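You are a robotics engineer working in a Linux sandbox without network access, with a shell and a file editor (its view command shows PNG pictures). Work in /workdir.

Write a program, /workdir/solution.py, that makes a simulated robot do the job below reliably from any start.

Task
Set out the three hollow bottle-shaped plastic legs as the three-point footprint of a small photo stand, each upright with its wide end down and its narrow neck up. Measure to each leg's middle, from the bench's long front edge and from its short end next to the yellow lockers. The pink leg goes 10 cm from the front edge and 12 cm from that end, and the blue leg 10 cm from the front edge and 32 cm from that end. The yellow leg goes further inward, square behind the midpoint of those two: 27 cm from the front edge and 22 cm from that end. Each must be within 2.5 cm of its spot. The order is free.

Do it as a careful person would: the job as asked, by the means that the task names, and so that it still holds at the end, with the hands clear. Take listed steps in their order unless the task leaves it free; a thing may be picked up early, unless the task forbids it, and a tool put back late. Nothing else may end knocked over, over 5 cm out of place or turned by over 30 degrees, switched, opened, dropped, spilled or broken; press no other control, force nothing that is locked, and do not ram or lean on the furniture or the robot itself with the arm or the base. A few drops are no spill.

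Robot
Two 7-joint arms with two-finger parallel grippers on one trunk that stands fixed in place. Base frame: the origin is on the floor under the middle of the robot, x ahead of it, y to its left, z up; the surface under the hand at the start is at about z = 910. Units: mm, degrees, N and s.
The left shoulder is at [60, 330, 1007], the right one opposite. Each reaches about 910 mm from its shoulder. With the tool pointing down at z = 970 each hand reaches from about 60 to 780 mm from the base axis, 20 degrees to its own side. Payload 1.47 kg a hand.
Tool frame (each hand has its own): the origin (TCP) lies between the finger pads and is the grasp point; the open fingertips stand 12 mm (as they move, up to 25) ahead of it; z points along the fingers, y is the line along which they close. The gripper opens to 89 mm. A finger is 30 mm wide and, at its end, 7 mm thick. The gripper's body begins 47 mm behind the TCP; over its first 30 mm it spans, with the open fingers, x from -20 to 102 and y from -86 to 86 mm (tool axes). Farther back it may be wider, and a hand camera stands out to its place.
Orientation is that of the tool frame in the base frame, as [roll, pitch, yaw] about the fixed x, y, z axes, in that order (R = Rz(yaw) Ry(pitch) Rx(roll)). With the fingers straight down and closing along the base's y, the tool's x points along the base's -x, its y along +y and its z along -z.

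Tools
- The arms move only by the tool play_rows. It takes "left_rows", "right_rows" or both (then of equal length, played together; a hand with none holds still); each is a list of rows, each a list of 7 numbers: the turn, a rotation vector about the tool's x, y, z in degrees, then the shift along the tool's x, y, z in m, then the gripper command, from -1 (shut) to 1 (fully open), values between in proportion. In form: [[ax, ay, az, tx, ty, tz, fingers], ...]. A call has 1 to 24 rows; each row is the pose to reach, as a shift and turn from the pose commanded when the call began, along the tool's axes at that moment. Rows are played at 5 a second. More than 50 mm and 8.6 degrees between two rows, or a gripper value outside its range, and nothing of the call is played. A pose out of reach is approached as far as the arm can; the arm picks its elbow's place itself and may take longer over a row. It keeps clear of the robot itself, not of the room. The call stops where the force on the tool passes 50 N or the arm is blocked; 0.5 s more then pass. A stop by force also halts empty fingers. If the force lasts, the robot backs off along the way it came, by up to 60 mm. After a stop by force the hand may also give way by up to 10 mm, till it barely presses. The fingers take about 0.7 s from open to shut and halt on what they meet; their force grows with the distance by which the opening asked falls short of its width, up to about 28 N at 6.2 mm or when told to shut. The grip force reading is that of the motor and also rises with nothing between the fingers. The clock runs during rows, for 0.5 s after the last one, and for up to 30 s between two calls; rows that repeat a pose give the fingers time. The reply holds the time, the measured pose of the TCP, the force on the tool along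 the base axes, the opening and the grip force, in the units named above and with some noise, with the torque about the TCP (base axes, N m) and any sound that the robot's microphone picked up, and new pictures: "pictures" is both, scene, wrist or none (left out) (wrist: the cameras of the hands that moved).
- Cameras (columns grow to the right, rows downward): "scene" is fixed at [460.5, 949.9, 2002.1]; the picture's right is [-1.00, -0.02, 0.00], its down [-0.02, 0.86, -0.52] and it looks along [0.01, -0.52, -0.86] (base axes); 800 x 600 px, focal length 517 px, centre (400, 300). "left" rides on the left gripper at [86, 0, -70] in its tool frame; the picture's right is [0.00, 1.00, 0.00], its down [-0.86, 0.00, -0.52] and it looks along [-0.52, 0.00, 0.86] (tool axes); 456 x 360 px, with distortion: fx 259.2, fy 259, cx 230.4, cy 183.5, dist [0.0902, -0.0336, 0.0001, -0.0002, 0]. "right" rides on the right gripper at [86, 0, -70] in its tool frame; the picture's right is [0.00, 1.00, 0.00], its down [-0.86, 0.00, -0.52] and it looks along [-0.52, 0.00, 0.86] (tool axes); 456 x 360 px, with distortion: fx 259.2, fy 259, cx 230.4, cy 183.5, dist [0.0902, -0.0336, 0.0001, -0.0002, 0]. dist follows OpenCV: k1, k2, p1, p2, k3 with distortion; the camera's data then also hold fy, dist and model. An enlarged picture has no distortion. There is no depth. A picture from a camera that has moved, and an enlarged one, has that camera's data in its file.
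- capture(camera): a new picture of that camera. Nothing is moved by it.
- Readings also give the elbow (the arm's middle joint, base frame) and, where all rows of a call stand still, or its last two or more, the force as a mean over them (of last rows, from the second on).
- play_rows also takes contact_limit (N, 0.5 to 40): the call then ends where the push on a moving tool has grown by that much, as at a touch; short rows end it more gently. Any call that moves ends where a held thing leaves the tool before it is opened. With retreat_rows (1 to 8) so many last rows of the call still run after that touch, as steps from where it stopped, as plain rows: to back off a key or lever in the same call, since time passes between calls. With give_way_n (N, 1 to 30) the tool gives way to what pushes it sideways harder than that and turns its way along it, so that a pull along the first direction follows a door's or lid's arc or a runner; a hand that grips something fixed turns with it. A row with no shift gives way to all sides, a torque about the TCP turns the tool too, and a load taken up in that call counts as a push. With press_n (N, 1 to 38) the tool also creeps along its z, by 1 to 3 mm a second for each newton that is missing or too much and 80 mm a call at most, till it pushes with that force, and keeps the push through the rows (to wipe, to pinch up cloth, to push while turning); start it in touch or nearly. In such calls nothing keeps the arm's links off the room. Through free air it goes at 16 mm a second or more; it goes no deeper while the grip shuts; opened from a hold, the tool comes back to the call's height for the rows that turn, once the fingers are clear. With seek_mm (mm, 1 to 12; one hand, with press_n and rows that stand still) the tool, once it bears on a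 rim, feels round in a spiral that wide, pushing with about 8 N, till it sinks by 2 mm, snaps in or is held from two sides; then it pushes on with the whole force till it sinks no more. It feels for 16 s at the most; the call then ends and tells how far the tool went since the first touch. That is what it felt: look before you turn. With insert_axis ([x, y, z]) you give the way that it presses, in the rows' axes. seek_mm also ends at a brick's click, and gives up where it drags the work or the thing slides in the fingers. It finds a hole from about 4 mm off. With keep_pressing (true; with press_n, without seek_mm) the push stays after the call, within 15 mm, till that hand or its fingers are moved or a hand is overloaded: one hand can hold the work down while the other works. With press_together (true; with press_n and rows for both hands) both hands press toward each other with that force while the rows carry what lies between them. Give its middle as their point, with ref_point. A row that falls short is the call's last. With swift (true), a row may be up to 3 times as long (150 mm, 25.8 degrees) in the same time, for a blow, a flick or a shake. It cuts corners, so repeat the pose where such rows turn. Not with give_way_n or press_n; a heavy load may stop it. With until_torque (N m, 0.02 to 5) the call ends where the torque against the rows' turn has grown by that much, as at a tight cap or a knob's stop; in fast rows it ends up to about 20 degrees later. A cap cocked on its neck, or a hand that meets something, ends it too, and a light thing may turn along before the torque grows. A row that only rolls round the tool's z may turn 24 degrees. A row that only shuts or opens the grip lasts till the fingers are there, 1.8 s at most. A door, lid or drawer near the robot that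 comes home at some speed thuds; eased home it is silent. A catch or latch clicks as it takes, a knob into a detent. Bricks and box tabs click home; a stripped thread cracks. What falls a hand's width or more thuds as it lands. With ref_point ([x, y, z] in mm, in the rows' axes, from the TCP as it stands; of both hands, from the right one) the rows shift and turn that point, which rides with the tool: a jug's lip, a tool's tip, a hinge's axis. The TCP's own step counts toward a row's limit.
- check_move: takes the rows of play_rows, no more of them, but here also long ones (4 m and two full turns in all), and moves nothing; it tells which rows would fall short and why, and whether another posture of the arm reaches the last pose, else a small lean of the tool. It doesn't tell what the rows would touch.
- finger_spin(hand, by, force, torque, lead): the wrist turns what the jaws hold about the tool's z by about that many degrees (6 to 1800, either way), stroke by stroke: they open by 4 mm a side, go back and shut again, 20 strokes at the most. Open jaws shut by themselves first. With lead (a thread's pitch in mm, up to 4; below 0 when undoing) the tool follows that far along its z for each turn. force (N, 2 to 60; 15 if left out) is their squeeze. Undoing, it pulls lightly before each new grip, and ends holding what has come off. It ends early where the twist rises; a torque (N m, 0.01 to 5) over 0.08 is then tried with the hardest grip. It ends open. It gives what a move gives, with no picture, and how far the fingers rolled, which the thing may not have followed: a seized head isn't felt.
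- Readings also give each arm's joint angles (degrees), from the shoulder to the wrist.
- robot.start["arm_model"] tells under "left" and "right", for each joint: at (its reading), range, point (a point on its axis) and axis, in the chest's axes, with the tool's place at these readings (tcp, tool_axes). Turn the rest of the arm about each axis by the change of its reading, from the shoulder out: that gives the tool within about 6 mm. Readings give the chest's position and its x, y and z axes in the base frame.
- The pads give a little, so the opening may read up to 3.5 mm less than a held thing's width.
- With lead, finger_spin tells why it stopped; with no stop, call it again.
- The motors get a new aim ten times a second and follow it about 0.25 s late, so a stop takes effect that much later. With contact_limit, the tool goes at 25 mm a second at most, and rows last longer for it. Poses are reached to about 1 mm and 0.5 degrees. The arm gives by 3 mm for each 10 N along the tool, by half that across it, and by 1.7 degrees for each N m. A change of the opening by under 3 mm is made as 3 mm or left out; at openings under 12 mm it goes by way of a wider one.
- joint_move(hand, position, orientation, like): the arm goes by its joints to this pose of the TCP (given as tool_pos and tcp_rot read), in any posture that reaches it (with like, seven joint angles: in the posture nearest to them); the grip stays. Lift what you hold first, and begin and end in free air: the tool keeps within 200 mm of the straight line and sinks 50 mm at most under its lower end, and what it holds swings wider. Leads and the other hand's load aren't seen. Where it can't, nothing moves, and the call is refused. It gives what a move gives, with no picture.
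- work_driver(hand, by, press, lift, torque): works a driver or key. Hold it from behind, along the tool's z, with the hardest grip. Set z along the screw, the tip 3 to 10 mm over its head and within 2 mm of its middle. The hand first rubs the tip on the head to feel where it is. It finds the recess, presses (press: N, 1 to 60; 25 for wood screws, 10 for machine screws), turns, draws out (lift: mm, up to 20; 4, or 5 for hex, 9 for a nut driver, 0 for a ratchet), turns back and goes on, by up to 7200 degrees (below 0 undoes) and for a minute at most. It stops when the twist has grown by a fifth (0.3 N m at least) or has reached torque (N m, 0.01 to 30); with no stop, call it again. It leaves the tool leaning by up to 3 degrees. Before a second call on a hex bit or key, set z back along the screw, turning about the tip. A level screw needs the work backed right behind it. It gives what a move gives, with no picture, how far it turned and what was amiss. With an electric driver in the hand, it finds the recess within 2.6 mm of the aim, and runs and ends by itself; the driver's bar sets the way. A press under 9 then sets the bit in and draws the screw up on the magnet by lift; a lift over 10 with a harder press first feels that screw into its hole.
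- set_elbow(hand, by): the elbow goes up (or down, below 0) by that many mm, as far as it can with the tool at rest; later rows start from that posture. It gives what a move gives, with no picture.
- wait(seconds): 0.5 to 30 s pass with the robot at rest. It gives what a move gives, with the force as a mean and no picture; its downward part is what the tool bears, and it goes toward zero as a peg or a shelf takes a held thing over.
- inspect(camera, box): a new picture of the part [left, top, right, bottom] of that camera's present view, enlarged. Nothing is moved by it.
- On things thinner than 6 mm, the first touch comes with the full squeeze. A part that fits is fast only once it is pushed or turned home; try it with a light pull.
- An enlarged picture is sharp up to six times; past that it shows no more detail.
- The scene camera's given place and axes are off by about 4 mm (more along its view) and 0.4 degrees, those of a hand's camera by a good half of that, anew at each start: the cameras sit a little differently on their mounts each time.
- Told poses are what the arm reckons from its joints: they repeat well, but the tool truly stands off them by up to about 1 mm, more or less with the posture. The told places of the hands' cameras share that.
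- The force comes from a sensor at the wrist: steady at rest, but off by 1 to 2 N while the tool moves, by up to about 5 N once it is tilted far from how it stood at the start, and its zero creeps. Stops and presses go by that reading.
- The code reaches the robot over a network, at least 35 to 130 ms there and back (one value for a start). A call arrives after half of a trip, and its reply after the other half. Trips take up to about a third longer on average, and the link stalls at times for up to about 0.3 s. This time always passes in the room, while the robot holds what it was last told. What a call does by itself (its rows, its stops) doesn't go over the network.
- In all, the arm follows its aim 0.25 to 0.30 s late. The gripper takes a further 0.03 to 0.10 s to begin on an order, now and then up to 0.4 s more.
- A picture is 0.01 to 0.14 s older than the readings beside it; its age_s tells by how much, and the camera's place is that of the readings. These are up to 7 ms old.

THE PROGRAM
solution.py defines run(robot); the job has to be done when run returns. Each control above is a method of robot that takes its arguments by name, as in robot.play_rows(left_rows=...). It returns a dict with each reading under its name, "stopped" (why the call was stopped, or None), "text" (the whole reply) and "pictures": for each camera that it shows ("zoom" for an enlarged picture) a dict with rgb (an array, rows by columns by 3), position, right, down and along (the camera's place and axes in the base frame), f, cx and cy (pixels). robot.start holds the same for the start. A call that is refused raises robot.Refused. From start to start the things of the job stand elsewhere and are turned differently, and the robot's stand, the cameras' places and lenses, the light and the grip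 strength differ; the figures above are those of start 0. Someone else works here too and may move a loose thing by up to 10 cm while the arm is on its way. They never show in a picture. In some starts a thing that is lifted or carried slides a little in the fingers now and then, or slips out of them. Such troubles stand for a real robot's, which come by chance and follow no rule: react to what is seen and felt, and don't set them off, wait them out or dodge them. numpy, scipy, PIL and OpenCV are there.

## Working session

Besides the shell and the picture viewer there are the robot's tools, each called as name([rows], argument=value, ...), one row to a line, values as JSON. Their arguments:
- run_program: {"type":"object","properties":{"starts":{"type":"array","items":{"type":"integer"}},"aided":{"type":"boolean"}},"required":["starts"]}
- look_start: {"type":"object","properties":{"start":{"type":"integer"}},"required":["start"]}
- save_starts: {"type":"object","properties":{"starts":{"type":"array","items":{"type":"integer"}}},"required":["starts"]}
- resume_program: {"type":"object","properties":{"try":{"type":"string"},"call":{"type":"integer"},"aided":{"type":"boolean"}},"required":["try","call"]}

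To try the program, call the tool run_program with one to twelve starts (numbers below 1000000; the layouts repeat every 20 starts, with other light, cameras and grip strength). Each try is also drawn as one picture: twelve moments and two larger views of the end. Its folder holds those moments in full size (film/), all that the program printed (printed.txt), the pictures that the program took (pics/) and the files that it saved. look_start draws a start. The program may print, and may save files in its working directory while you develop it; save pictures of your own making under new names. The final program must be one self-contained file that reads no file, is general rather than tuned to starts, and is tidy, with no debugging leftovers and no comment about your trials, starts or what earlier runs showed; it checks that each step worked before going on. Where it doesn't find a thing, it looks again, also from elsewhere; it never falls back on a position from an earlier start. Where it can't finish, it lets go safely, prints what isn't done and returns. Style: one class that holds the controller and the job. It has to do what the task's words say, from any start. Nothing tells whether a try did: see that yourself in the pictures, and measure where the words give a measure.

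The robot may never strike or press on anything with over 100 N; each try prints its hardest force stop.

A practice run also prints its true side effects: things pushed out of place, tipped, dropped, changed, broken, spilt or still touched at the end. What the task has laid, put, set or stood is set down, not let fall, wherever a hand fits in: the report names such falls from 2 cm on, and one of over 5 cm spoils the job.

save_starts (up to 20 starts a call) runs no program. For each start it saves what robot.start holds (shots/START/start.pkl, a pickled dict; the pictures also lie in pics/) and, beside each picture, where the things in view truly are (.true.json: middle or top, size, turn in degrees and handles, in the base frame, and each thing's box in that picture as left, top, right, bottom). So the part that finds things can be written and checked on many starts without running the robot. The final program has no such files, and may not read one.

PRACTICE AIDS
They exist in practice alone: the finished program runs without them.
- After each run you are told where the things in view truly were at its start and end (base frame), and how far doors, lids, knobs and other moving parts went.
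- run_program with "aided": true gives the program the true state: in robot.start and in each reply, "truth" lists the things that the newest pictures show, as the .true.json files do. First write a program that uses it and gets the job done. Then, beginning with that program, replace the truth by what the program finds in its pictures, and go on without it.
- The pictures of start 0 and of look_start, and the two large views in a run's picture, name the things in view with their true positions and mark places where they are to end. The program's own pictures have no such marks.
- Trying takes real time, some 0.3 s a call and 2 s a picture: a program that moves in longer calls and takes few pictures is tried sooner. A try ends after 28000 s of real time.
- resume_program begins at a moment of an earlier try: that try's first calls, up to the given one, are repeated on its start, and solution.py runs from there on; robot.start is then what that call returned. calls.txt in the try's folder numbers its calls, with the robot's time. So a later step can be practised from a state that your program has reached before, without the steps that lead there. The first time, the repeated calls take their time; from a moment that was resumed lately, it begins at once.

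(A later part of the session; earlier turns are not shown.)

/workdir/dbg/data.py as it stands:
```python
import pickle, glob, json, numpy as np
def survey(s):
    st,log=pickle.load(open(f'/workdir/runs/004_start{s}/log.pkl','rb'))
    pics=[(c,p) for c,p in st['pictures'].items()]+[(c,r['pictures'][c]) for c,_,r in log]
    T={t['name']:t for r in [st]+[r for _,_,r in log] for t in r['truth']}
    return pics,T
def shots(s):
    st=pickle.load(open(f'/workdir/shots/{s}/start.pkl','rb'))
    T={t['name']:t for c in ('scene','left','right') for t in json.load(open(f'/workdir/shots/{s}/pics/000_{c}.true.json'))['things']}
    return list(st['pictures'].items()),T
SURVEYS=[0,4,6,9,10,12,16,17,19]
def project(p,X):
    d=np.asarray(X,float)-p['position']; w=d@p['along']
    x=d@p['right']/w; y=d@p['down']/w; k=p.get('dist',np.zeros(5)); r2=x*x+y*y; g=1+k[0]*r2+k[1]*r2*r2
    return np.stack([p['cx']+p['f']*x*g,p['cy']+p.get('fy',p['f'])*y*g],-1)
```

View /workdir/dbg/z.png

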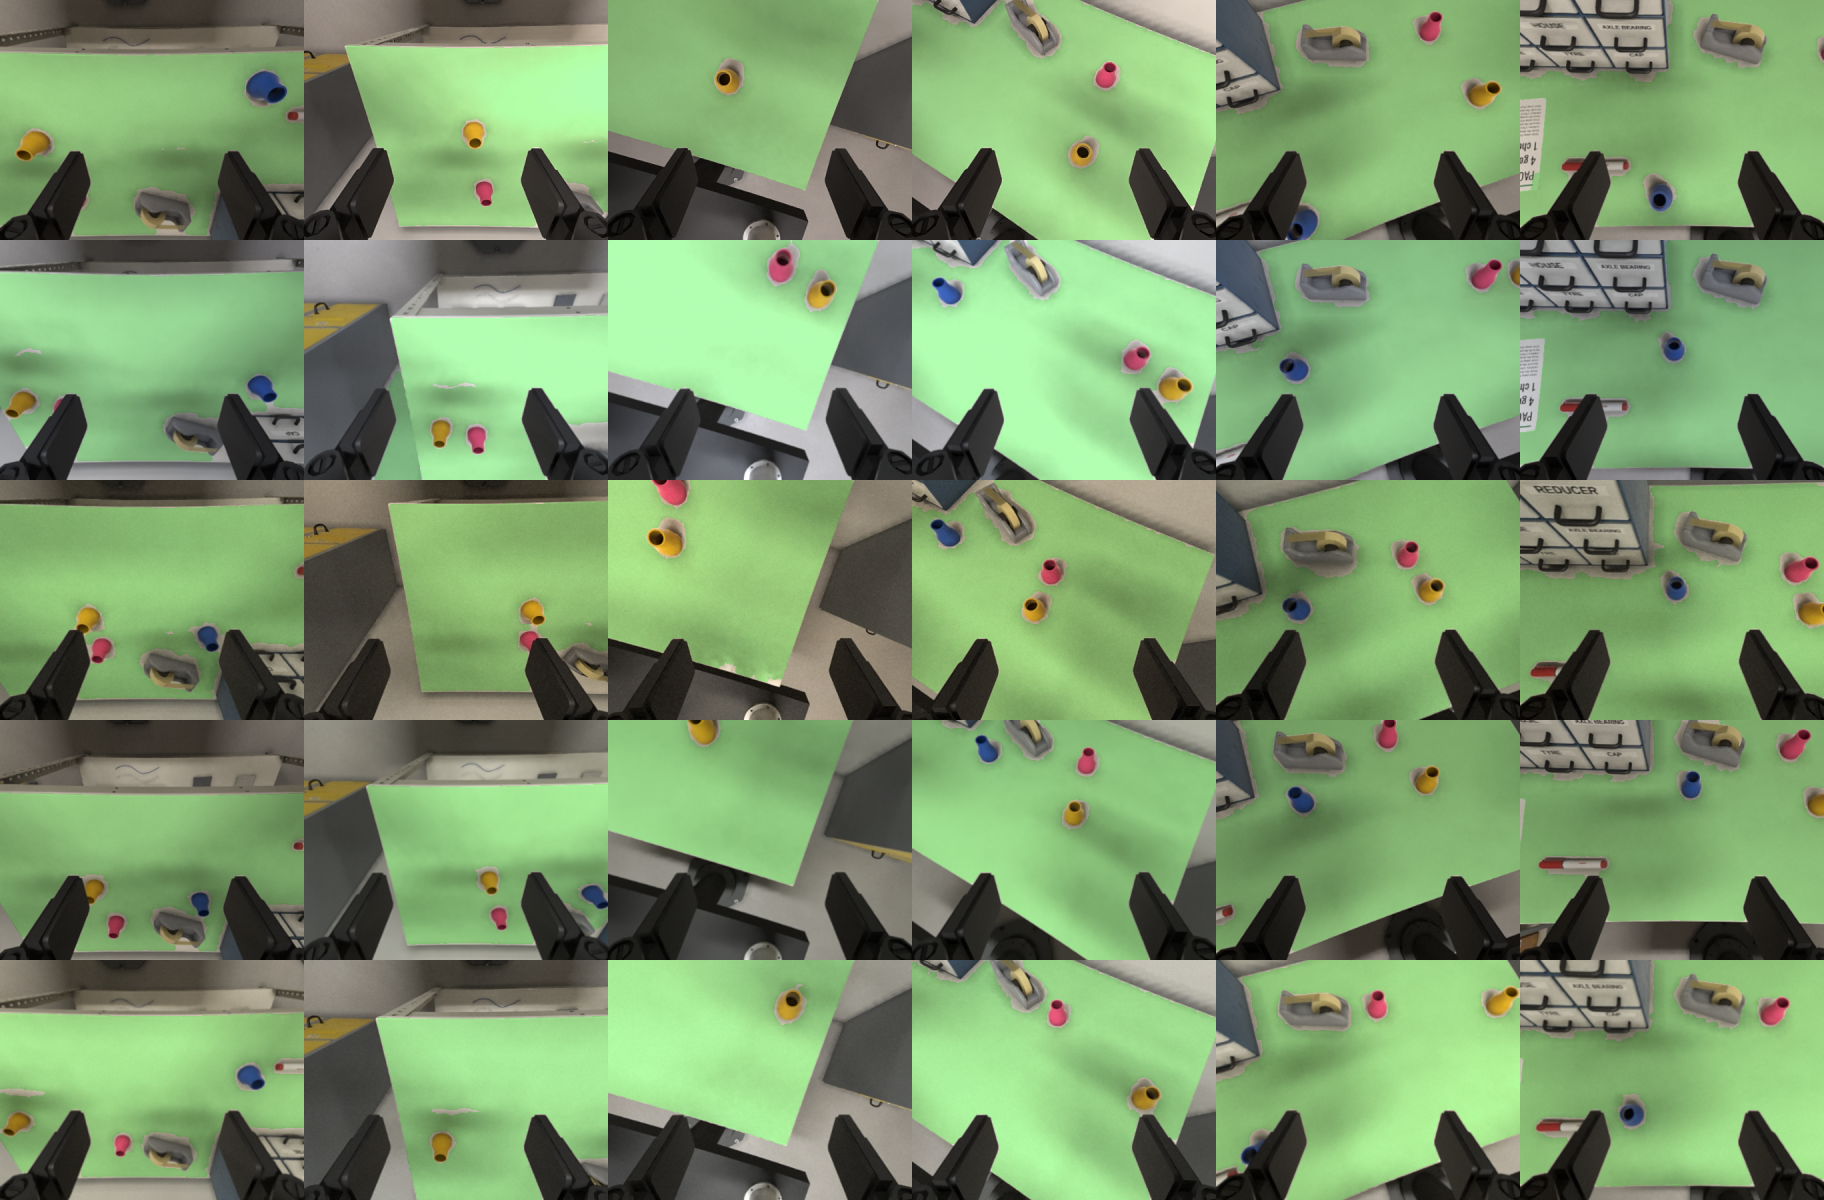

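```bash
cd /workdir; cat > solution.py <<'EOF'
"""Set out three bottle-shaped legs as the three-point footprint of a photo stand.

The hand cameras measure the bench's front edge and locker end, find the legs and
map what else stands on the bench. Each leg is then taken by its neck, carried to
its spot and lowered until it touches. The bench is looked over after every move,
and a leg that has been shifted, has slipped or has fallen over is dealt with again.

Units are mm, degrees and N, in the robot's base frame. A hand pose is
(x, y, z, yaw, lean): yaw is the azimuth of the hand's camera side, and lean tips
the fingers from straight down toward that side. The closing axis stays level.
"""

from types import SimpleNamespace

import cv2
import numpy as np
from scipy import ndimage
from scipy.spatial.transform import Rotation


class LegSetter:
    """The controller and the job."""

    # Distances of each leg's spot from the bench's front edge and from its locker end.
    SPOTS = {"pink": (100.0, 120.0), "blue": (100.0, 320.0), "yellow": (270.0, 220.0)}
    TOLERANCE = 25.0
    NEAT = 12.0                 # a leg farther than this from its spot is set again
    MAX_MOVES = 24
    BENCH_Z = 910.0

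    # A leg: hue, and (distance from its middle toward the neck, outer radius) along its axis.
    HUES = {"pink": 344.0, "blue": 223.0, "yellow": 42.0}
    PROFILE = np.array([(-25.0, 25.0), (-10.0, 25.0), (10.0, 16.0), (25.0, 16.0)])
    WALL = 3.0
    LYING = -14.4               # elevation of the axis of a leg that lies on its side
    GOOD_FIT = 0.7

    # The hand.
    SIDE = {"left": 1.0, "right": -1.0}
    FULL_OPENING = 89.0
    PAD_HALF_WIDTH = 15.0
    FINGERTIP = 24.0            # how far the fingertips stand ahead of the TCP in a grip
    BITE = 13.0                 # length of the leg that the pads cover
    HOVER = 70.0
    CARRY_GAP = 40.0
    TOUCH = 5.0
    ROW_SHIFT, ROW_TURN, MAX_ROWS = 45.0, 8.0, 24

    # Poses of the left hand, high up and near the robot; the right hand mirrors them.
    REST = (390.0, 400.0, 1200.0, -25.0, 45.0)
    LOOKOUTS = ((450.0, 200.0, 1200.0, -18.0, 28.0), (450.0, 120.0, 1200.0, -25.0, 50.0),
                (400.0, 300.0, 1260.0, 0.0, 25.0), (430.0, 330.0, 1230.0, 15.0, 55.0))

    # The obstacle map: cell size, its lower corner and its number of cells in x, y and z.
    CELL = 10.0
    MAP_ORIGIN = np.array([100.0, -800.0, BENCH_Z])
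    MAP_SHAPE = (105, 170, 50)
    MIN_GAP, AMPLE_GAP = 5.0, 25.0

    class Setback(Exception):
        """A step did not work out as planned."""

    def __init__(self, robot):
        self.robot = robot
        self.state = dict(robot.start)
        self.arms = robot.start["arm_model"]
        self.chest = np.array(robot.start["chest position"], float)
        self.jaws = {hand: self.FULL_OPENING for hand in self.SIDE}
        self.pose = {}
        self.corner = None      # where the front edge meets the locker end
        self.bench_axes = None  # rows: inward from the front edge, along it from the end
        self.legs = {}
        cells = np.stack(np.indices(self.MAP_SHAPE[:2]), -1)
        self.cells = self.MAP_ORIGIN[:2] + self.CELL * cells
        self.ceiling = self.CELL * self.MAP_SHAPE[2]
        self.heights = np.full(self.MAP_SHAPE[:2], self.ceiling)
        self.free_distance = None

    # ------------------------------------------------------------------ pictures

    @staticmethod
    def project(picture, points):
        """Pixels (column, row) at which a picture shows base-frame points."""
        rays = np.asarray(points, float) - picture["position"]
        depth = np.maximum(rays @ picture["along"], 1.0)
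        x, y = rays @ picture["right"] / depth, rays @ picture["down"] / depth
        k1, k2 = picture.get("dist", (0.0, 0.0))[:2]
        r2 = np.minimum(x * x + y * y, 1.5)
        stretch = 1 + k1 * r2 + k2 * r2 * r2
        return np.stack([picture["cx"] + picture["f"] * x * stretch,
                         picture["cy"] + picture.get("fy", picture["f"]) * y * stretch], -1) - 0.5

    @staticmethod
    def on_plane(picture, pixels, z):
        """(x, y) at which the rays through pixels meet the level plane at height z."""
        pixels = np.asarray(pixels, float) + 0.5
        lens = np.array([[picture["f"], 0, picture["cx"]],
                         [0, picture.get("fy", picture["f"]), picture["cy"]], [0, 0, 1]])
        flat = cv2.undistortPoints(pixels.reshape(-1, 1, 2), lens,
                                   np.asarray(picture.get("dist", np.zeros(5)))).reshape(pixels.shape)
        rays = flat[..., :1] * picture["right"] + flat[..., 1:] * picture["down"] + picture["along"]
        run = (z - picture["position"][2]) / np.minimum(rays[..., 2:], -1e-3)
        return picture["position"][:2] + rays[..., :2] * run

    def analyse(self, camera, picture):
        """Split a picture into bare bench top, edges and fingers, and balance its colours."""
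        rgb = picture["rgb"].astype(np.float32)
        soft = cv2.GaussianBlur(rgb, (0, 0), 1.2)
        pixels = np.stack(np.indices(rgb.shape[:2])[::-1], -1)
        ground = self.on_plane(picture, pixels, self.BENCH_Z)
        ahead = (np.abs(ground[..., 0] - 600) < 280) & (np.abs(ground[..., 1] - 100) < 480)
        value = soft.max(2)
        bright = np.percentile(value[ahead] if ahead.any() else value, 90)
        level = np.log(soft + 25)
        slope = np.hypot(cv2.Sobel(level, -1, 1, 0), cv2.Sobel(level, -1, 0, 1)).max(2) / 8
        pale = (soft.min(2) > 0.62 * value) & (value > 0.45 * bright)
        regions, count = ndimage.label(ndimage.binary_opening(pale & (slope < 0.016), iterations=2))
        top = regions == 1 + np.bincount(regions[ahead], minlength=count + 2)[1:].argmax()
        white = np.median(rgb[top], 0) if top.any() else np.full(3, bright)
        hsv = cv2.cvtColor(rgb / np.maximum(white, 1).astype(np.float32), cv2.COLOR_RGB2HSV)
        fingers = np.zeros_like(top)
        if camera in self.SIDE:
            black, _ = ndimage.label((value < 0.36 * white.max()) & (np.ptp(soft, axis=2) < 0.09 * white.max()))
            fingers = ndimage.binary_dilation(np.isin(black, black[-1][black[-1] > 0]), iterations=3)
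        return SimpleNamespace(camera=camera, picture=picture, ground=ground, slope=slope, hsv=hsv, fingers=fingers,
                               top=ndimage.binary_dilation(top, np.ones((3, 3)), iterations=2))

    def view(self, camera):
        """Take and analyse a new picture."""
        return self.analyse(camera, self.robot.capture(camera=camera)["pictures"][camera])

    # ------------------------------------------------------------------ the bench

    def fit_corner(self, view):
        """(corner, axes) of the bench from a view that looks down on it, or None."""
        slope = view.slope
        ridge = (slope >= ndimage.maximum_filter1d(slope, 5, 0)) | (slope >= ndimage.maximum_filter1d(slope, 5, 1))
        rim = ndimage.binary_dilation(view.top, iterations=4) & ~view.fingers & ridge & (slope > 0.016)
        points = view.ground[rim]
        points = np.unique(np.round(points[np.abs(points - view.picture["position"][:2]).max(1) < 450] / 2), axis=0) * 2
        bins = np.arange(-450.0, 0.0, 2.0)

        def support(direction):
            """Length of edge on each line across direction, between the camera and the outside."""
            offsets = (points - view.picture["position"][:2]) @ direction
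            return 2.0 * np.convolve(np.histogram(offsets, bins)[0], [0.5, 1, 1, 1, 0.5], "same")

        frames = [Rotation.from_euler("z", turn, degrees=True).as_matrix()[:2, :2].T
                  for turn in np.arange(-15, 15.01, 0.25)]
        axes = max(frames, key=lambda frame: sum((support(direction) ** 2).sum() for direction in frame))
        distances = []
        for direction in axes:
            lengths = support(direction)
            if lengths.max() < 100:
                return None
            peaks = (lengths >= ndimage.maximum_filter1d(lengths, 9)) & (lengths > max(100, 0.5 * lengths.max()) - 1)
            innermost = bins[np.flatnonzero(peaks)[-1]] + 1 + view.picture["position"][:2] @ direction
            offsets = points @ direction
            distances.append(offsets[np.abs(offsets - innermost) < 5].mean())
        return np.array(distances) @ axes, axes

    def from_corner(self, xy):
        """Distances of points from the front edge and from the locker end."""
        return (np.asarray(xy)[..., :2] - self.corner) @ self.bench_axes.T

    def spot(self, colour):
        """Where the leg of that colour is to stand."""
        return self.corner + np.array(self.SPOTS[colour]) @ self.bench_axes

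    def carve(self, view):
        """Lower the obstacle map wherever a hand camera sees through to the bare bench."""
        rows, columns = view.top.shape
        for height in np.arange(0.0, 250.0, self.CELL):
            unsettled = self.heights > height
            cells = self.cells[unsettled]
            points = np.column_stack([cells, np.full(len(cells), self.BENCH_Z + height)])
            u, v = np.round(self.project(view.picture, points)).astype(int).T
            seen = (u >= 0) & (u < columns) & (v >= 0) & (v < rows)
            seen[seen] = view.top[v[seen], u[seen]]
            self.heights[unsettled] = np.where(seen, height, self.heights[unsettled])
        self.free_distance = None

    def obstacle_heights(self):
        """Heights of all but the legs; furniture is widened for handles that overhang."""
        heights = self.heights.copy()
        for leg in self.legs.values():
            heights[np.linalg.norm(self.cells - leg.middle[:2], axis=-1) < 42] = 0
        inward, along = np.moveaxis(self.from_corner(self.cells), -1, 0)
        heights[(inward < 15) | ((along < 15) & (along > -280))] = 0
        furniture = ndimage.binary_opening(heights > 150, np.ones((9, 9)))
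        heights[ndimage.distance_transform_edt(~furniture) * self.CELL <= 30] = self.ceiling
        return heights

    def obstacle_distance(self, points):
        """Distance of points from the nearest mapped obstacle."""
        if self.free_distance is None:
            levels = self.CELL * (np.arange(self.MAP_SHAPE[2]) + 0.5)
            free = levels > self.obstacle_heights()[..., None]
            self.free_distance = (ndimage.distance_transform_edt(free) - 0.5) * self.CELL
        index = (points - self.MAP_ORIGIN) / self.CELL - (0, 0, 0.5)
        return ndimage.map_coordinates(self.free_distance, np.moveaxis(index, -1, 0), order=1, mode="nearest")

    # ------------------------------------------------------------------ the legs

    @staticmethod
    def direction(heading, elevation):
        """Unit vector with that azimuth and elevation."""
        heading, elevation = np.radians(heading), np.radians(elevation)
        return np.array([np.cos(heading) * np.cos(elevation), np.sin(heading) * np.cos(elevation), np.sin(elevation)])

    def resting_leg(self, xy, heading=0.0, elevation=90.0):
        """A leg that touches the bench; heading and elevation tell where its neck points."""
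        axis = self.direction(heading, elevation)
        depth = (self.PROFILE[:, 1] * np.hypot(*axis[:2]) - self.PROFILE[:, 0] * axis[2]).max()
        return SimpleNamespace(middle=np.array([*xy[:2], self.BENCH_Z + depth]), axis=axis,
                               heading=heading, elevation=elevation)

    def draw_leg(self, picture, leg, origin, shape):
        """Masks of a leg's outline and of its visible opening, in a window of the picture."""
        across = self.direction(leg.heading + 90, 0)
        angles = np.linspace(0, 2 * np.pi, 20, endpoint=False)[:, None]
        circle = np.cos(angles) * across + np.sin(angles) * np.cross(leg.axis, across)
        facing = self.PROFILE[-1 if (picture["position"] - leg.middle) @ leg.axis > 0 else 0]
        sections = np.vstack([self.PROFILE, facing - (0, self.WALL)])
        rings = leg.middle + sections[:, None, :1] * leg.axis + sections[:, None, 1:] * circle
        rings = np.round((self.project(picture, rings) - origin) * 16).astype(np.int32)
        outline, opening = np.zeros(shape, np.uint8), np.zeros(shape, np.uint8)
        for i in range(len(self.PROFILE) - 1):
            cv2.fillConvexPoly(outline, cv2.convexHull(np.vstack(rings[i:i + 2])), 1, shift=4)
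        cv2.fillConvexPoly(opening, rings[-1], 1, shift=4)
        return outline > 0, opening > 0

    def fit_blob(self, view, blob):
        """How well each way of resting explains a blob: a list of legs with their fit."""
        rows, columns = np.nonzero(blob)
        pad = int(0.6 * max(np.ptp(rows), np.ptp(columns))) + 4
        origin = np.maximum([columns.min() - pad, rows.min() - pad], 0)
        window = np.s_[origin[1]:rows.max() + pad, origin[0]:columns.max() + pad]
        blob, visible, value = blob[window], ~view.fingers[window] | blob[window], view.hsv[window][..., 2]
        dark = blob & (value < 0.62 * np.percentile(value[blob], 70))

        def centre(mask):
            return self.on_plane(view.picture, np.argwhere(mask).mean(0)[::-1] + origin, self.BENCH_Z + 22)

        target = centre(blob)
        ways = [(0.0, 90.0), (0.0, -90.0)] + [(heading, self.LYING) for heading in np.arange(0.0, 360.0, 7.5)]
        fits = []
        for way in ways:
            xy = target
            for _ in range(4):
                leg = self.resting_leg(xy, *way)
                outline, opening = self.draw_leg(view.picture, leg, origin, blob.shape)
                shown = outline & visible
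                if not shown.any():
                    break
                step = target - centre(shown)
                xy = xy + step
                if np.linalg.norm(step) < 0.5:
                    break
            wrong_shade = ((opening & visible) ^ dark) & blob & outline
            leg.fit = ((shown & blob).sum() - 0.5 * wrong_shade.sum()) / (shown | blob).sum()
            leg.size = view.picture["f"] / np.linalg.norm(leg.middle - view.picture["position"])
            leg.shown = min(1.0, shown.sum() / max(outline.sum(), 1500 * leg.size ** 2))
            fits.append(leg)
        return fits

    def sight(self, view, colour):
        """The fits of the blob of that colour that looks most like a leg, or None."""
        hue, saturation, value = np.moveaxis(view.hsv, -1, 0)
        tinted = (np.abs((hue - self.HUES[colour] + 180) % 360 - 180) < 18) & (saturation > 0.4) & (value > 0.05)
        tinted = ndimage.binary_fill_holes(ndimage.binary_closing(ndimage.binary_opening(tinted), iterations=2))
        blobs, count = ndimage.label(tinted)
        best, best_fit = None, 0.45
        for label in 1 + np.flatnonzero(np.bincount(blobs.ravel(), minlength=count + 1)[1:] > 60):
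            blob = blobs == label
            xy = self.on_plane(view.picture, np.argwhere(blob).mean(0)[::-1], self.BENCH_Z + 25)
            distance = np.linalg.norm((*xy, self.BENCH_Z + 25) - view.picture["position"])
            area = blob.sum() * (distance / view.picture["f"]) ** 2
            on_bench = self.from_corner(xy).min() > -15 and xy[0] < 1050 and xy[1] < 1000
            if not (on_bench and 500 < area < 6000 and np.median(saturation[blob]) > 0.52):
                continue
            fits = self.fit_blob(view, blob)
            fit = max(leg.fit for leg in fits)
            if fit > best_fit:
                best, best_fit = fits, fit
        return best

    def locate(self, views, colour):
        """The leg of that colour as views of one moment show it, or None."""
        sightings = []
        for view in views:
            fits = self.sight(view, colour)
            leg = fits and max(fits, key=lambda leg: leg.fit)
            if leg and leg.fit > self.GOOD_FIT and leg.shown > 0.55:
                trust = leg.size * leg.shown ** 4 * (leg.fit - 0.6) * (1.0 if view.camera in self.SIDE else 0.4)
                sightings.append((trust, leg.middle, fits))
        if not sightings:
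            return None
        _, middle, surest = max(sightings, key=lambda sighting: sighting[0])
        votes = sum(trust * np.array([leg.fit for leg in fits])
                    for trust, other, fits in sightings if np.linalg.norm(other - middle) < 35)
        return surest[votes.argmax()]


def run(robot):
    LegSetter(robot).do_job()
EOF
cat > dbg/test_perc.py <<'EOF'
import sys,time; sys.path.insert(0,'dbg'); sys.path.insert(0,'.')
from data import *
import cv2
from types import SimpleNamespace
from solution import LegSetter
np.set_printoptions(suppress=True,precision=2,linewidth=170)
st0=pickle.load(open('shots/0/start.pkl','rb'))
maps=[]; E={'scene':[],'wrist':[]}; miss=0
for s,(pics,T) in [(s,survey(s)) for s in SURVEYS]+[(100+s,shots(s)) for s in range(20)]:
    J=LegSetter(SimpleNamespace(start=st0)); b=np.array(T['packing bench top']['top'][:2])-(300,600)
    t=time.time(); V=[J.analyse(c,p) for c,p in pics]; ta=(time.time()-t)/len(V)
    J.corner=b; J.bench_axes=np.eye(2)
    if s<100:
        out=[]
        for i in (6,7):
            r=J.fit_corner(V[i]); out.append(None if r is None else ((r[0]-b).round(1),np.degrees(r[1][0,1]).round(2)))
        print(s,'corner',out)
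    t=time.time()
    for k in J.SPOTS:
        X=np.array(T[k+' pipe reducer']['centre'])
        for i,v in enumerate(V):
            f=J.sight(v,k)
            if f is None: continue
            l=max(f,key=lambda l:l.fit); e=np.linalg.norm(l.middle[:2]-X[:2])
            ok=l.fit>J.GOOD_FIT and l.shown>.55
            if ok and (l.elevation!=90 or e>13): print('  ',s,k,i,v.camera,'el',l.elevation,'err %.0f fit %.2f up %.2f shown %.2f'%(e,l.fit,f[0].fit,l.shown))
            if e>40 and not ok: print('  false',s,k,i,v.camera,l.middle,'fit %.2f shown %.2f'%(l.fit,l.shown))
            if e<40: E['scene' if v.camera=='scene' else 'wrist'].append([e,l.fit,f[0].fit-max(x.fit for x in f[1:]),l.shown])
        J.legs[k]=J.resting_leg(X)
    if s<100:
        t=time.time()
        for v in V:
            if v.camera!='scene': J.carve(v)
        h=J.obstacle_heights()
        im=cv2.applyColorMap(np.clip(h*1.3,0,255).astype(np.uint8),cv2.COLORMAP_JET)[10:95,35:150]
        maps.append(cv2.resize(im,None,fx=4,fy=4,interpolation=cv2.INTER_NEAREST))
for k,v in E.items(): print(k,len(v)); print(np.percentile(v,[0,5,25,50,95,100],axis=0))
print('analyse s',ta)
cv2.imwrite('dbg/z.png',np.vstack([np.hstack(maps[i:i+3]) for i in (0,3,6)]))
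EOF
time python3 dbg/test_perc.py
```

```text
0 corner [(array([5.6, 3.6]), np.float64(0.0)), (array([3.5, 5.7]), np.float64(-0.25))]
4 corner [(array([6.2, 0.4]), np.float64(0.5)), (array([6.3, 2. ]), np.float64(0.25))]
  false 4 pink 9 left [443.11 530.28 931.73] fit 0.47 shown 0.38
6 corner [(array([18.2,  2. ]), np.float64(0.0)), None]
   6 pink 2 left el -14.4 err 15 fit 0.74 up 0.74 shown 1.00
   6 blue 0 scene el 90.0 err 14 fit 0.77 up 0.77 shown 1.00
   6 blue 5 scene el 90.0 err 14 fit 0.76 up 0.76 shown 1.00
   6 yellow 2 left el -14.4 err 12 fit 0.71 up 0.68 shown 1.00
9 corner [(array([-3. , -1.4]), np.float64(0.0)), (array([-4.1, -0.2]), np.float64(-0.25))]
10 corner [(array([13. ,  0.1]), np.float64(0.0)), None]
12 corner [(array([-0.4,  2.1]), np.float64(0.25)), (array([-0.8,  4.6]), np.float64(0.0))]
16 corner [(array([ 1.1, -2. ]), np.float64(0.0)), None]
17 corner [(array([ 0.4, -0.2]), np.float64(0.0)), (array([ 2.1, -3.1]), np.float64(0.25))]
19 corner [(array([-3.1,  1.3]), np.float64(0.0)), (array([-1.9,  1.5]), np.float64(0.0))]
   101 pink 0 scene el 90.0 err 15 fit 0.75 up 0.75 shown 1.00
   101 yellow 0 scene el 90.0 err 18 fit 0.79 up 0.79 shown 1.00
   106 pink 2 left el -14.4 err 15 fit 0.74 up 0.74 shown 1.00
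   106 blue 0 scene el 90.0 err 14 fit 0.77 up 0.77 shown 1.00
   106 yellow 2 left el -14.4 err 12 fit 0.71 up 0.68 shown 1.00
scene 110
[[ 1.6   0.55 -0.02  1.  ]
 [ 2.42  0.67  0.03  1.  ]
 [ 4.22  0.75  0.08  1.  ]
 [ 6.54  0.79  0.12  1.  ]
 [14.33  0.87  0.2   1.  ]
 [18.36  0.9   0.22  1.  ]]
wrist 216
[[ 0.4   0.52 -0.12  0.2 ]
 [ 0.68  0.69  0.    0.78]
 [ 1.62  0.79  0.14  1.  ]
 [ 2.88  0.83  0.17  1.  ]
 [12.26  0.9   0.24  1.  ]
 [24.01  0.93  0.3   1.  ]]
analyse s 0.09577854474385579
real	0m33.180s
user	0m31.035s
sys	0m0.763s
```

View /workdir/dbg/z.png

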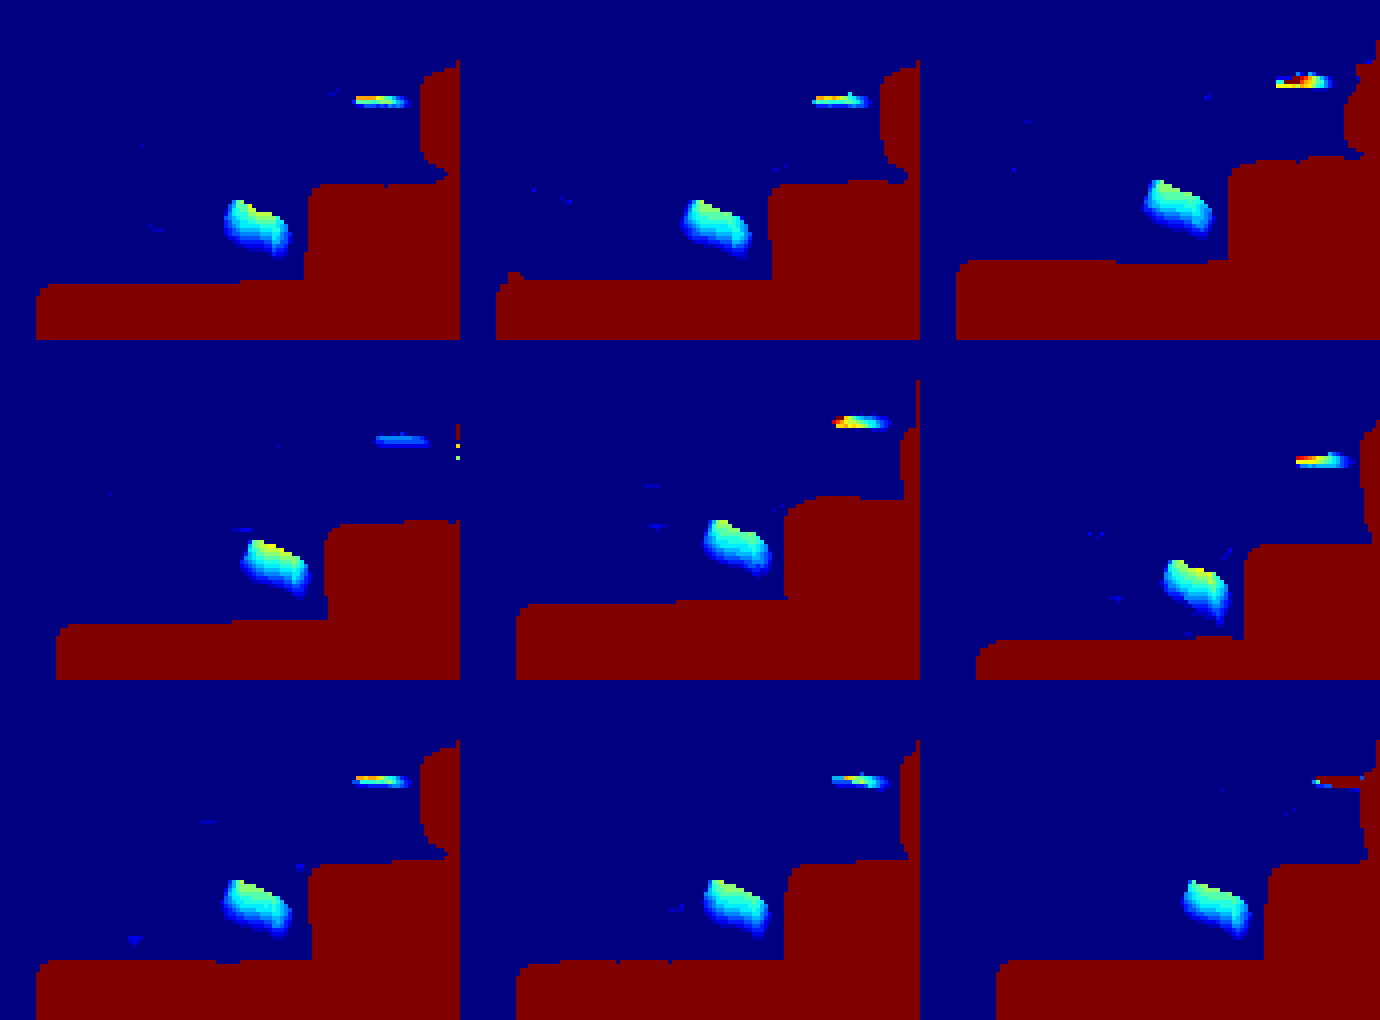

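```bash
cd /workdir; cat > dbg/e.py <<'EOF'
import sys; sys.path.insert(0,'dbg')
from data import *
import cv2
rows=[]
for s in (6,10,0):
    pics,T=survey(s); b=np.array(T['packing bench top']['top'][:2])-(300,600); ims=[]
    for i in (6,3,4,1):
        p=pics[i][1]; im=p['rgb'].copy()
        for X in [[b[0],b[1]+d,910] for d in range(0,1200,40)]+[[b[0]+d,b[1],910] for d in range(0,600,40)]:
            u=project(p,X)
            if np.abs(u).max()<900: cv2.circle(im,tuple(int(a) for a in u),1,(255,0,0),-1)
        ims.append(im)
    rows.append(np.hstack(ims))
cv2.imwrite('dbg/z.png',np.vstack(rows)[...,::-1])
EOF
python3 dbg/e.py
```

```text
(no output)
```

View /workdir/dbg/z.png

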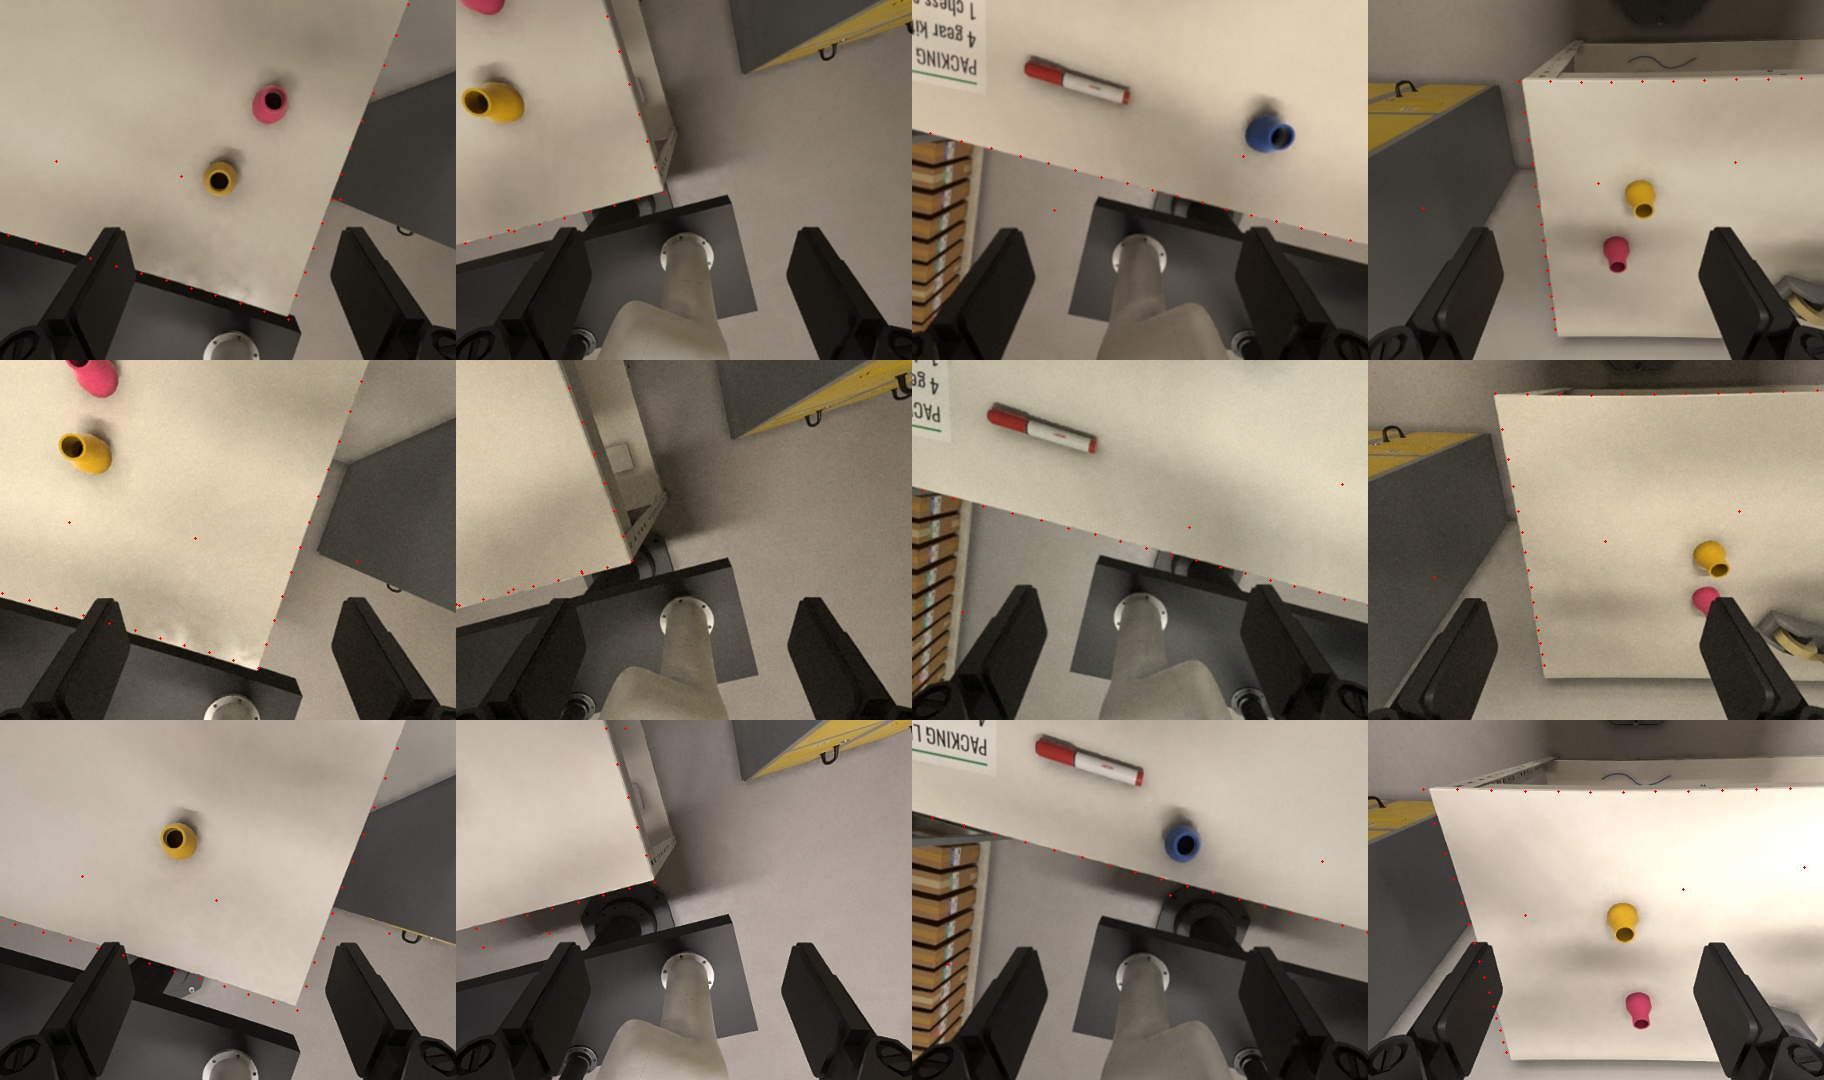

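```bash
cd /workdir; python3 - <<'EOF'
s=open('solution.py').read()
def rep(a,b):
    global s
    assert s.count(a)==1,(s.count(a),a)
    s=s.replace(a,b)
rep('''        fingers = np.zeros_like(top)
        if camera in self.SIDE:
            black, _ = ndimage.label((value < 0.36 * white.max()) & (np.ptp(soft, axis=2) < 0.09 * white.max()))
            fingers = ndimage.binary_dilation(np.isin(black, black[-1][black[-1] > 0]), iterations=3)
        return SimpleNamespace(camera=camera, picture=picture, ground=ground, slope=slope, hsv=hsv, fingers=fingers,
                               top=ndimage.binary_dilation(top, np.ones((3, 3)), iterations=2))
''','''        return SimpleNamespace(camera=camera, picture=picture, ground=ground, slope=slope, hsv=hsv,
                               top=ndimage.binary_dilation(top, np.ones((3, 3)), iterations=2),
                               fingers=self.finger_mask(camera, picture))

    def finger_mask(self, camera, picture):
        """The pixels that a hand's own fingers may cover."""
        mask = np.zeros(picture["rgb"].shape[:2], np.uint8)
        if camera in self.SIDE:
            half = self.opening(camera) / 2
            tip = self.fingertip(2 * half) + 3
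            position, rotation = self.tool(camera)
            outline = [(half - 3, tip), (half + 12, tip), (half + 22, -20), (half + 45, -45), (half - 12, -45)]
            for side in (1, -1):
                corners = position + np.array([(x, side * y, z) for x in (-18, 18) for y, z in outline]) @ rotation.T
                cv2.fillConvexPoly(mask, cv2.convexHull(self.project(picture, corners).astype(np.int32)), 1)
        return mask > 0
''')
a=s.index('    def draw_leg('); b=s.index('    def sight(')
s=s[:a]+'''    def draw_leg(self, leg, eye, to_pixels, shape):
        """Masks of a leg's outline and of the opening that faces the eye."""
        across = self.direction(leg.heading + 90, 0)
        angles = np.linspace(0, 2 * np.pi, 20, endpoint=False)[:, None]
        circle = np.cos(angles) * across + np.sin(angles) * self.direction(leg.heading, leg.elevation + 90)
        facing = self.PROFILE[-1 if (eye - leg.middle) @ leg.axis > 0 else 0]
        sections = np.vstack([self.PROFILE, facing - (0, self.WALL)])
        rings = leg.middle + sections[:, None, :1] * leg.axis + sections[:, None, 1:] * circle
        rings = np.round(to_pixels(rings) * 16).astype(np.int32)
        outline, opening = np.zeros(shape, np.uint8), np.zeros(shape, np.uint8)
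        for i in range(len(self.PROFILE) - 1):
            cv2.fillConvexPoly(outline, cv2.convexHull(np.vstack(rings[i:i + 2])), 1, shift=4)
        cv2.fillConvexPoly(opening, rings[-1], 1, shift=4)
        return outline > 0, opening > 0

    def fit_blob(self, view, blob):
        """Explain a blob by each way of resting: a list of legs, each with its fit."""
        picture, pixels = view.picture, np.argwhere(blob)[:, ::-1]
        zoom = 80 / np.ptp(pixels, axis=0).max()
        origin = pixels.mean(0) - 80 / zoom
        warp = zoom * np.column_stack([np.eye(2), -origin])
        blob, visible, value = (cv2.warpAffine(layer.astype(np.float32), warp, (160, 160))
                                for layer in (blob, blob | ~view.fingers, view.hsv[..., 2]))
        blob, visible = blob > 0.5, visible > 0.5
        dark = blob & (value < 0.62 * np.percentile(value[blob], 70))

        def to_pixels(points):
            return (self.project(picture, points) - origin) * zoom

        def centre(mask):
            moments = cv2.moments(mask.view(np.uint8), True)
            pixel = np.array([moments["m10"], moments["m01"]]) / max(moments["m00"], 1)
            return self.on_plane(picture, pixel / zoom + origin, self.BENCH_Z + 22)

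        target, fits = centre(blob), []
        for way in self.WAYS:
            xy = target
            for _ in range(5):
                leg = self.resting_leg(xy, *way)
                outline, opening = self.draw_leg(leg, picture["position"], to_pixels, blob.shape)
                shown = outline & visible
                step = target - centre(shown)
                if np.linalg.norm(step) < 0.5:
                    break
                xy = xy + step
            wrong_shade = (opening ^ dark) & blob & outline
            leg.fit = ((shown & blob).sum() - 0.5 * wrong_shade.sum()) / (shown | blob).sum()
            leg.shown = shown.sum() / max(outline.sum(), 1)
            fits.append(leg)
        return fits

'''+s[b:]
rep("(saturation > 0.4)","(saturation > 0.32)")
rep("np.median(saturation[blob]) > 0.52","np.median(saturation[blob]) > 0.5")
rep('''    GOOD_FIT = 0.7
''','''    WAYS = [(0.0, 90.0), (0.0, -90.0), *zip(np.arange(0.0, 360.0, 7.5), [LYING] * 48)]
    GOOD_FIT = 0.7
''')
rep('''    FINGERTIP = 24.0            # how far the fingertips stand ahead of the TCP in a grip
''','')
rep('''        self.pose = {}
''','')
a=s.index('    def locate(')
s=s[:a]+'''    def locate(self, views, colour):
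        """The leg of that colour as views of one moment show it, or None."""
        sightings = []
        for view in views:
            fits = self.sight(view, colour)
            leg = fits and max(fits, key=lambda leg: leg.fit)
            if leg and leg.fit > self.GOOD_FIT and leg.shown > 0.6:
                ray = view.picture["position"] - leg.middle
                error = (3.0 + 0.012 * (ray @ ray) / ray[2]) / leg.shown ** 2
                sightings.append((error, leg, fits))
        if not sightings:
            return None
        error, surest, choices = min(sightings, key=lambda sighting: sighting[0])
        agreeing = [(1 / other_error ** 2, [way.fit for way in fits]) for other_error, leg, fits in sightings
                    if np.linalg.norm(leg.middle - surest.middle) < 20 + other_error]
        votes = np.average([fits for _, fits in agreeing], 0, [weight for weight, _ in agreeing])
        votes[0] += 0.02
        leg = choices[votes.argmax()]
        leg.error = error
        return leg

    def look(self, *cameras, held=None):
        """Bring the legs and the map up to date; returns the colours that were seen."""
        views = [self.view(camera) for camera in cameras]
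        seen = set()
        for colour in self.SPOTS:
            leg, known = None if colour == held else self.locate(views, colour), self.legs.get(colour)
            if leg is None:
                continue
            seen.add(colour)
            if (known is None or leg.error < 1.3 * known.error or leg.elevation != known.elevation
                    or np.linalg.norm(leg.middle - known.middle) > leg.error):
                self.legs[colour] = leg
        for view in views:
            if view.camera in self.SIDE and held is None:
                self.carve(view)
        return seen

    def offset(self, colour):
        """How far a leg is from its spot; infinite unless it is known to stand upright."""
        leg = self.legs.get(colour)
        if leg is None or leg.elevation != 90:
            return np.inf
        return np.linalg.norm(leg.middle[:2] - self.spot(colour))

    def room(self, xy, colour):
        """Distance from a point to the nearest leg of another colour."""
        return min((np.linalg.norm(leg.middle[:2] - xy) for other, leg in self.legs.items() if other != colour),
                   default=np.inf)

    # ------------------------------------------------------------------ hand and arm geometry

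    @classmethod
    def frame(cls, pose):
        """The tool's rotation matrix at a pose."""
        x, z = cls.direction(pose[3], pose[4]), cls.direction(pose[3], pose[4] - 90)
        return np.column_stack([x, cls.direction(pose[3] - 90, 0), z])

    def tool(self, hand):
        """Measured position and rotation matrix of a tool."""
        return (np.array(self.state[f"{hand}_tool_pos"], float),
                Rotation.from_euler("xyz", self.state[f"{hand}_tcp_rot"], degrees=True).as_matrix())

    def joints(self, hand):
        return np.array(self.state[f"{hand}_joint angles"], float)

    def opening(self, hand):
        return self.state[f"{hand}_opening"]

    def fingertip(self, opening):
        """How far the fingertips stand ahead of the TCP."""
        return 25.0 - 13.0 * (max(opening, 0.0) / self.FULL_OPENING) ** 2.6

    def bearing(self, hand, xy):
        """Azimuth of a point as seen from a shoulder."""
        shoulder = self.chest + self.arms[hand]["point"][0]
        return np.degrees(np.arctan2(xy[1] - shoulder[1], xy[0] - shoulder[0]))

    def pose(self, hand):
        """A hand's measured pose, its yaw counted through the wrist's real turn."""
        position, rotation = self.tool(hand)
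        yaw = np.degrees(np.arctan2(rotation[0, 1], -rotation[1, 1]))
        rough = self.bearing(hand, position) + self.SIDE[hand] * self.joints(hand)[6]
        lean = np.degrees(np.arctan2(rotation[2, 0], -rotation[2, 2]))
        return np.array([*position, rough + (yaw - rough + 180) % 360 - 180, lean])

    def mirrored(self, hand, pose):
        return np.array(pose) * (1, self.SIDE[hand], 1, self.SIDE[hand], 1)

    @staticmethod
    def raised(pose, by):
        return pose + (0, 0, by, 0, 0)

    def steps(self, waypoints, shift):
        """Poses along waypoints, without the first, no farther apart than a row may be."""
        poses = []
        for start, end in zip(waypoints, waypoints[1:]):
            change = end - start
            count = int(max(np.linalg.norm(change[:3]) / shift, np.linalg.norm(change[3:]) / self.ROW_TURN)) + 1
            poses += [start + change * (i + 1) / count for i in range(count)]
        return poses

    def links(self, hand, joints):
        """Points and axes of the joints, and the tool's position and rotation, at joint angles."""
        arm = self.arms[hand]
        rotation, shift, points, axes = np.eye(3), self.chest, [], []
        for point, axis, angle in zip(np.array(arm["point"]), np.array(arm["axis"]), np.radians(joints - arm["at"])):
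            points.append(rotation @ point + shift)
            axes.append(rotation @ axis)
            rotation = rotation @ cv2.Rodrigues(angle * axis)[0]
            shift = points[-1] - rotation @ point
        return np.array(points), np.array(axes), rotation @ arm["tcp"] + shift, rotation @ np.array(arm["tool_axes"]).T

    def follow(self, hand, joints, waypoints):
        """Joint angles at the end of a way and balls that cover the arm along it; None if out of reach."""
        limits, balls = np.array(self.arms[hand]["range"]) + (6, -6), []
        for pose in self.steps(waypoints, self.ROW_SHIFT):
            wanted = self.frame(pose)
            for _ in range(6):
                points, axes, position, rotation = self.links(hand, joints)
                miss = np.concatenate([(pose[:3] - position) / 300, cv2.Rodrigues(wanted @ rotation.T)[0][:, 0]])
                if np.linalg.norm(miss) < 0.005:
                    break
                jacobian = np.hstack([np.cross(axes, position - points) / 300, axes]).T
                step = jacobian.T @ np.linalg.solve(jacobian @ jacobian.T + 1e-3 * np.eye(6), miss)
                joints = joints + np.degrees(step)
            else:
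                return None
            shoulder, elbow, wrist = points[0], points[3], points[5]
            stretched = np.linalg.norm(wrist - shoulder) > self.ARM_REACH
            if stretched or (joints < limits[:, 0]).any() or (joints > limits[:, 1]).any():
                return None
            balls += [(*(elbow + share * (wrist - elbow)), 60.0) for share in (0.0, 0.25, 0.5, 0.75)]
            balls += [(*(wrist + across * axes[5]), 48.0) for across in (-55.0, 0.0, 55.0)]
        return joints, np.array(balls)

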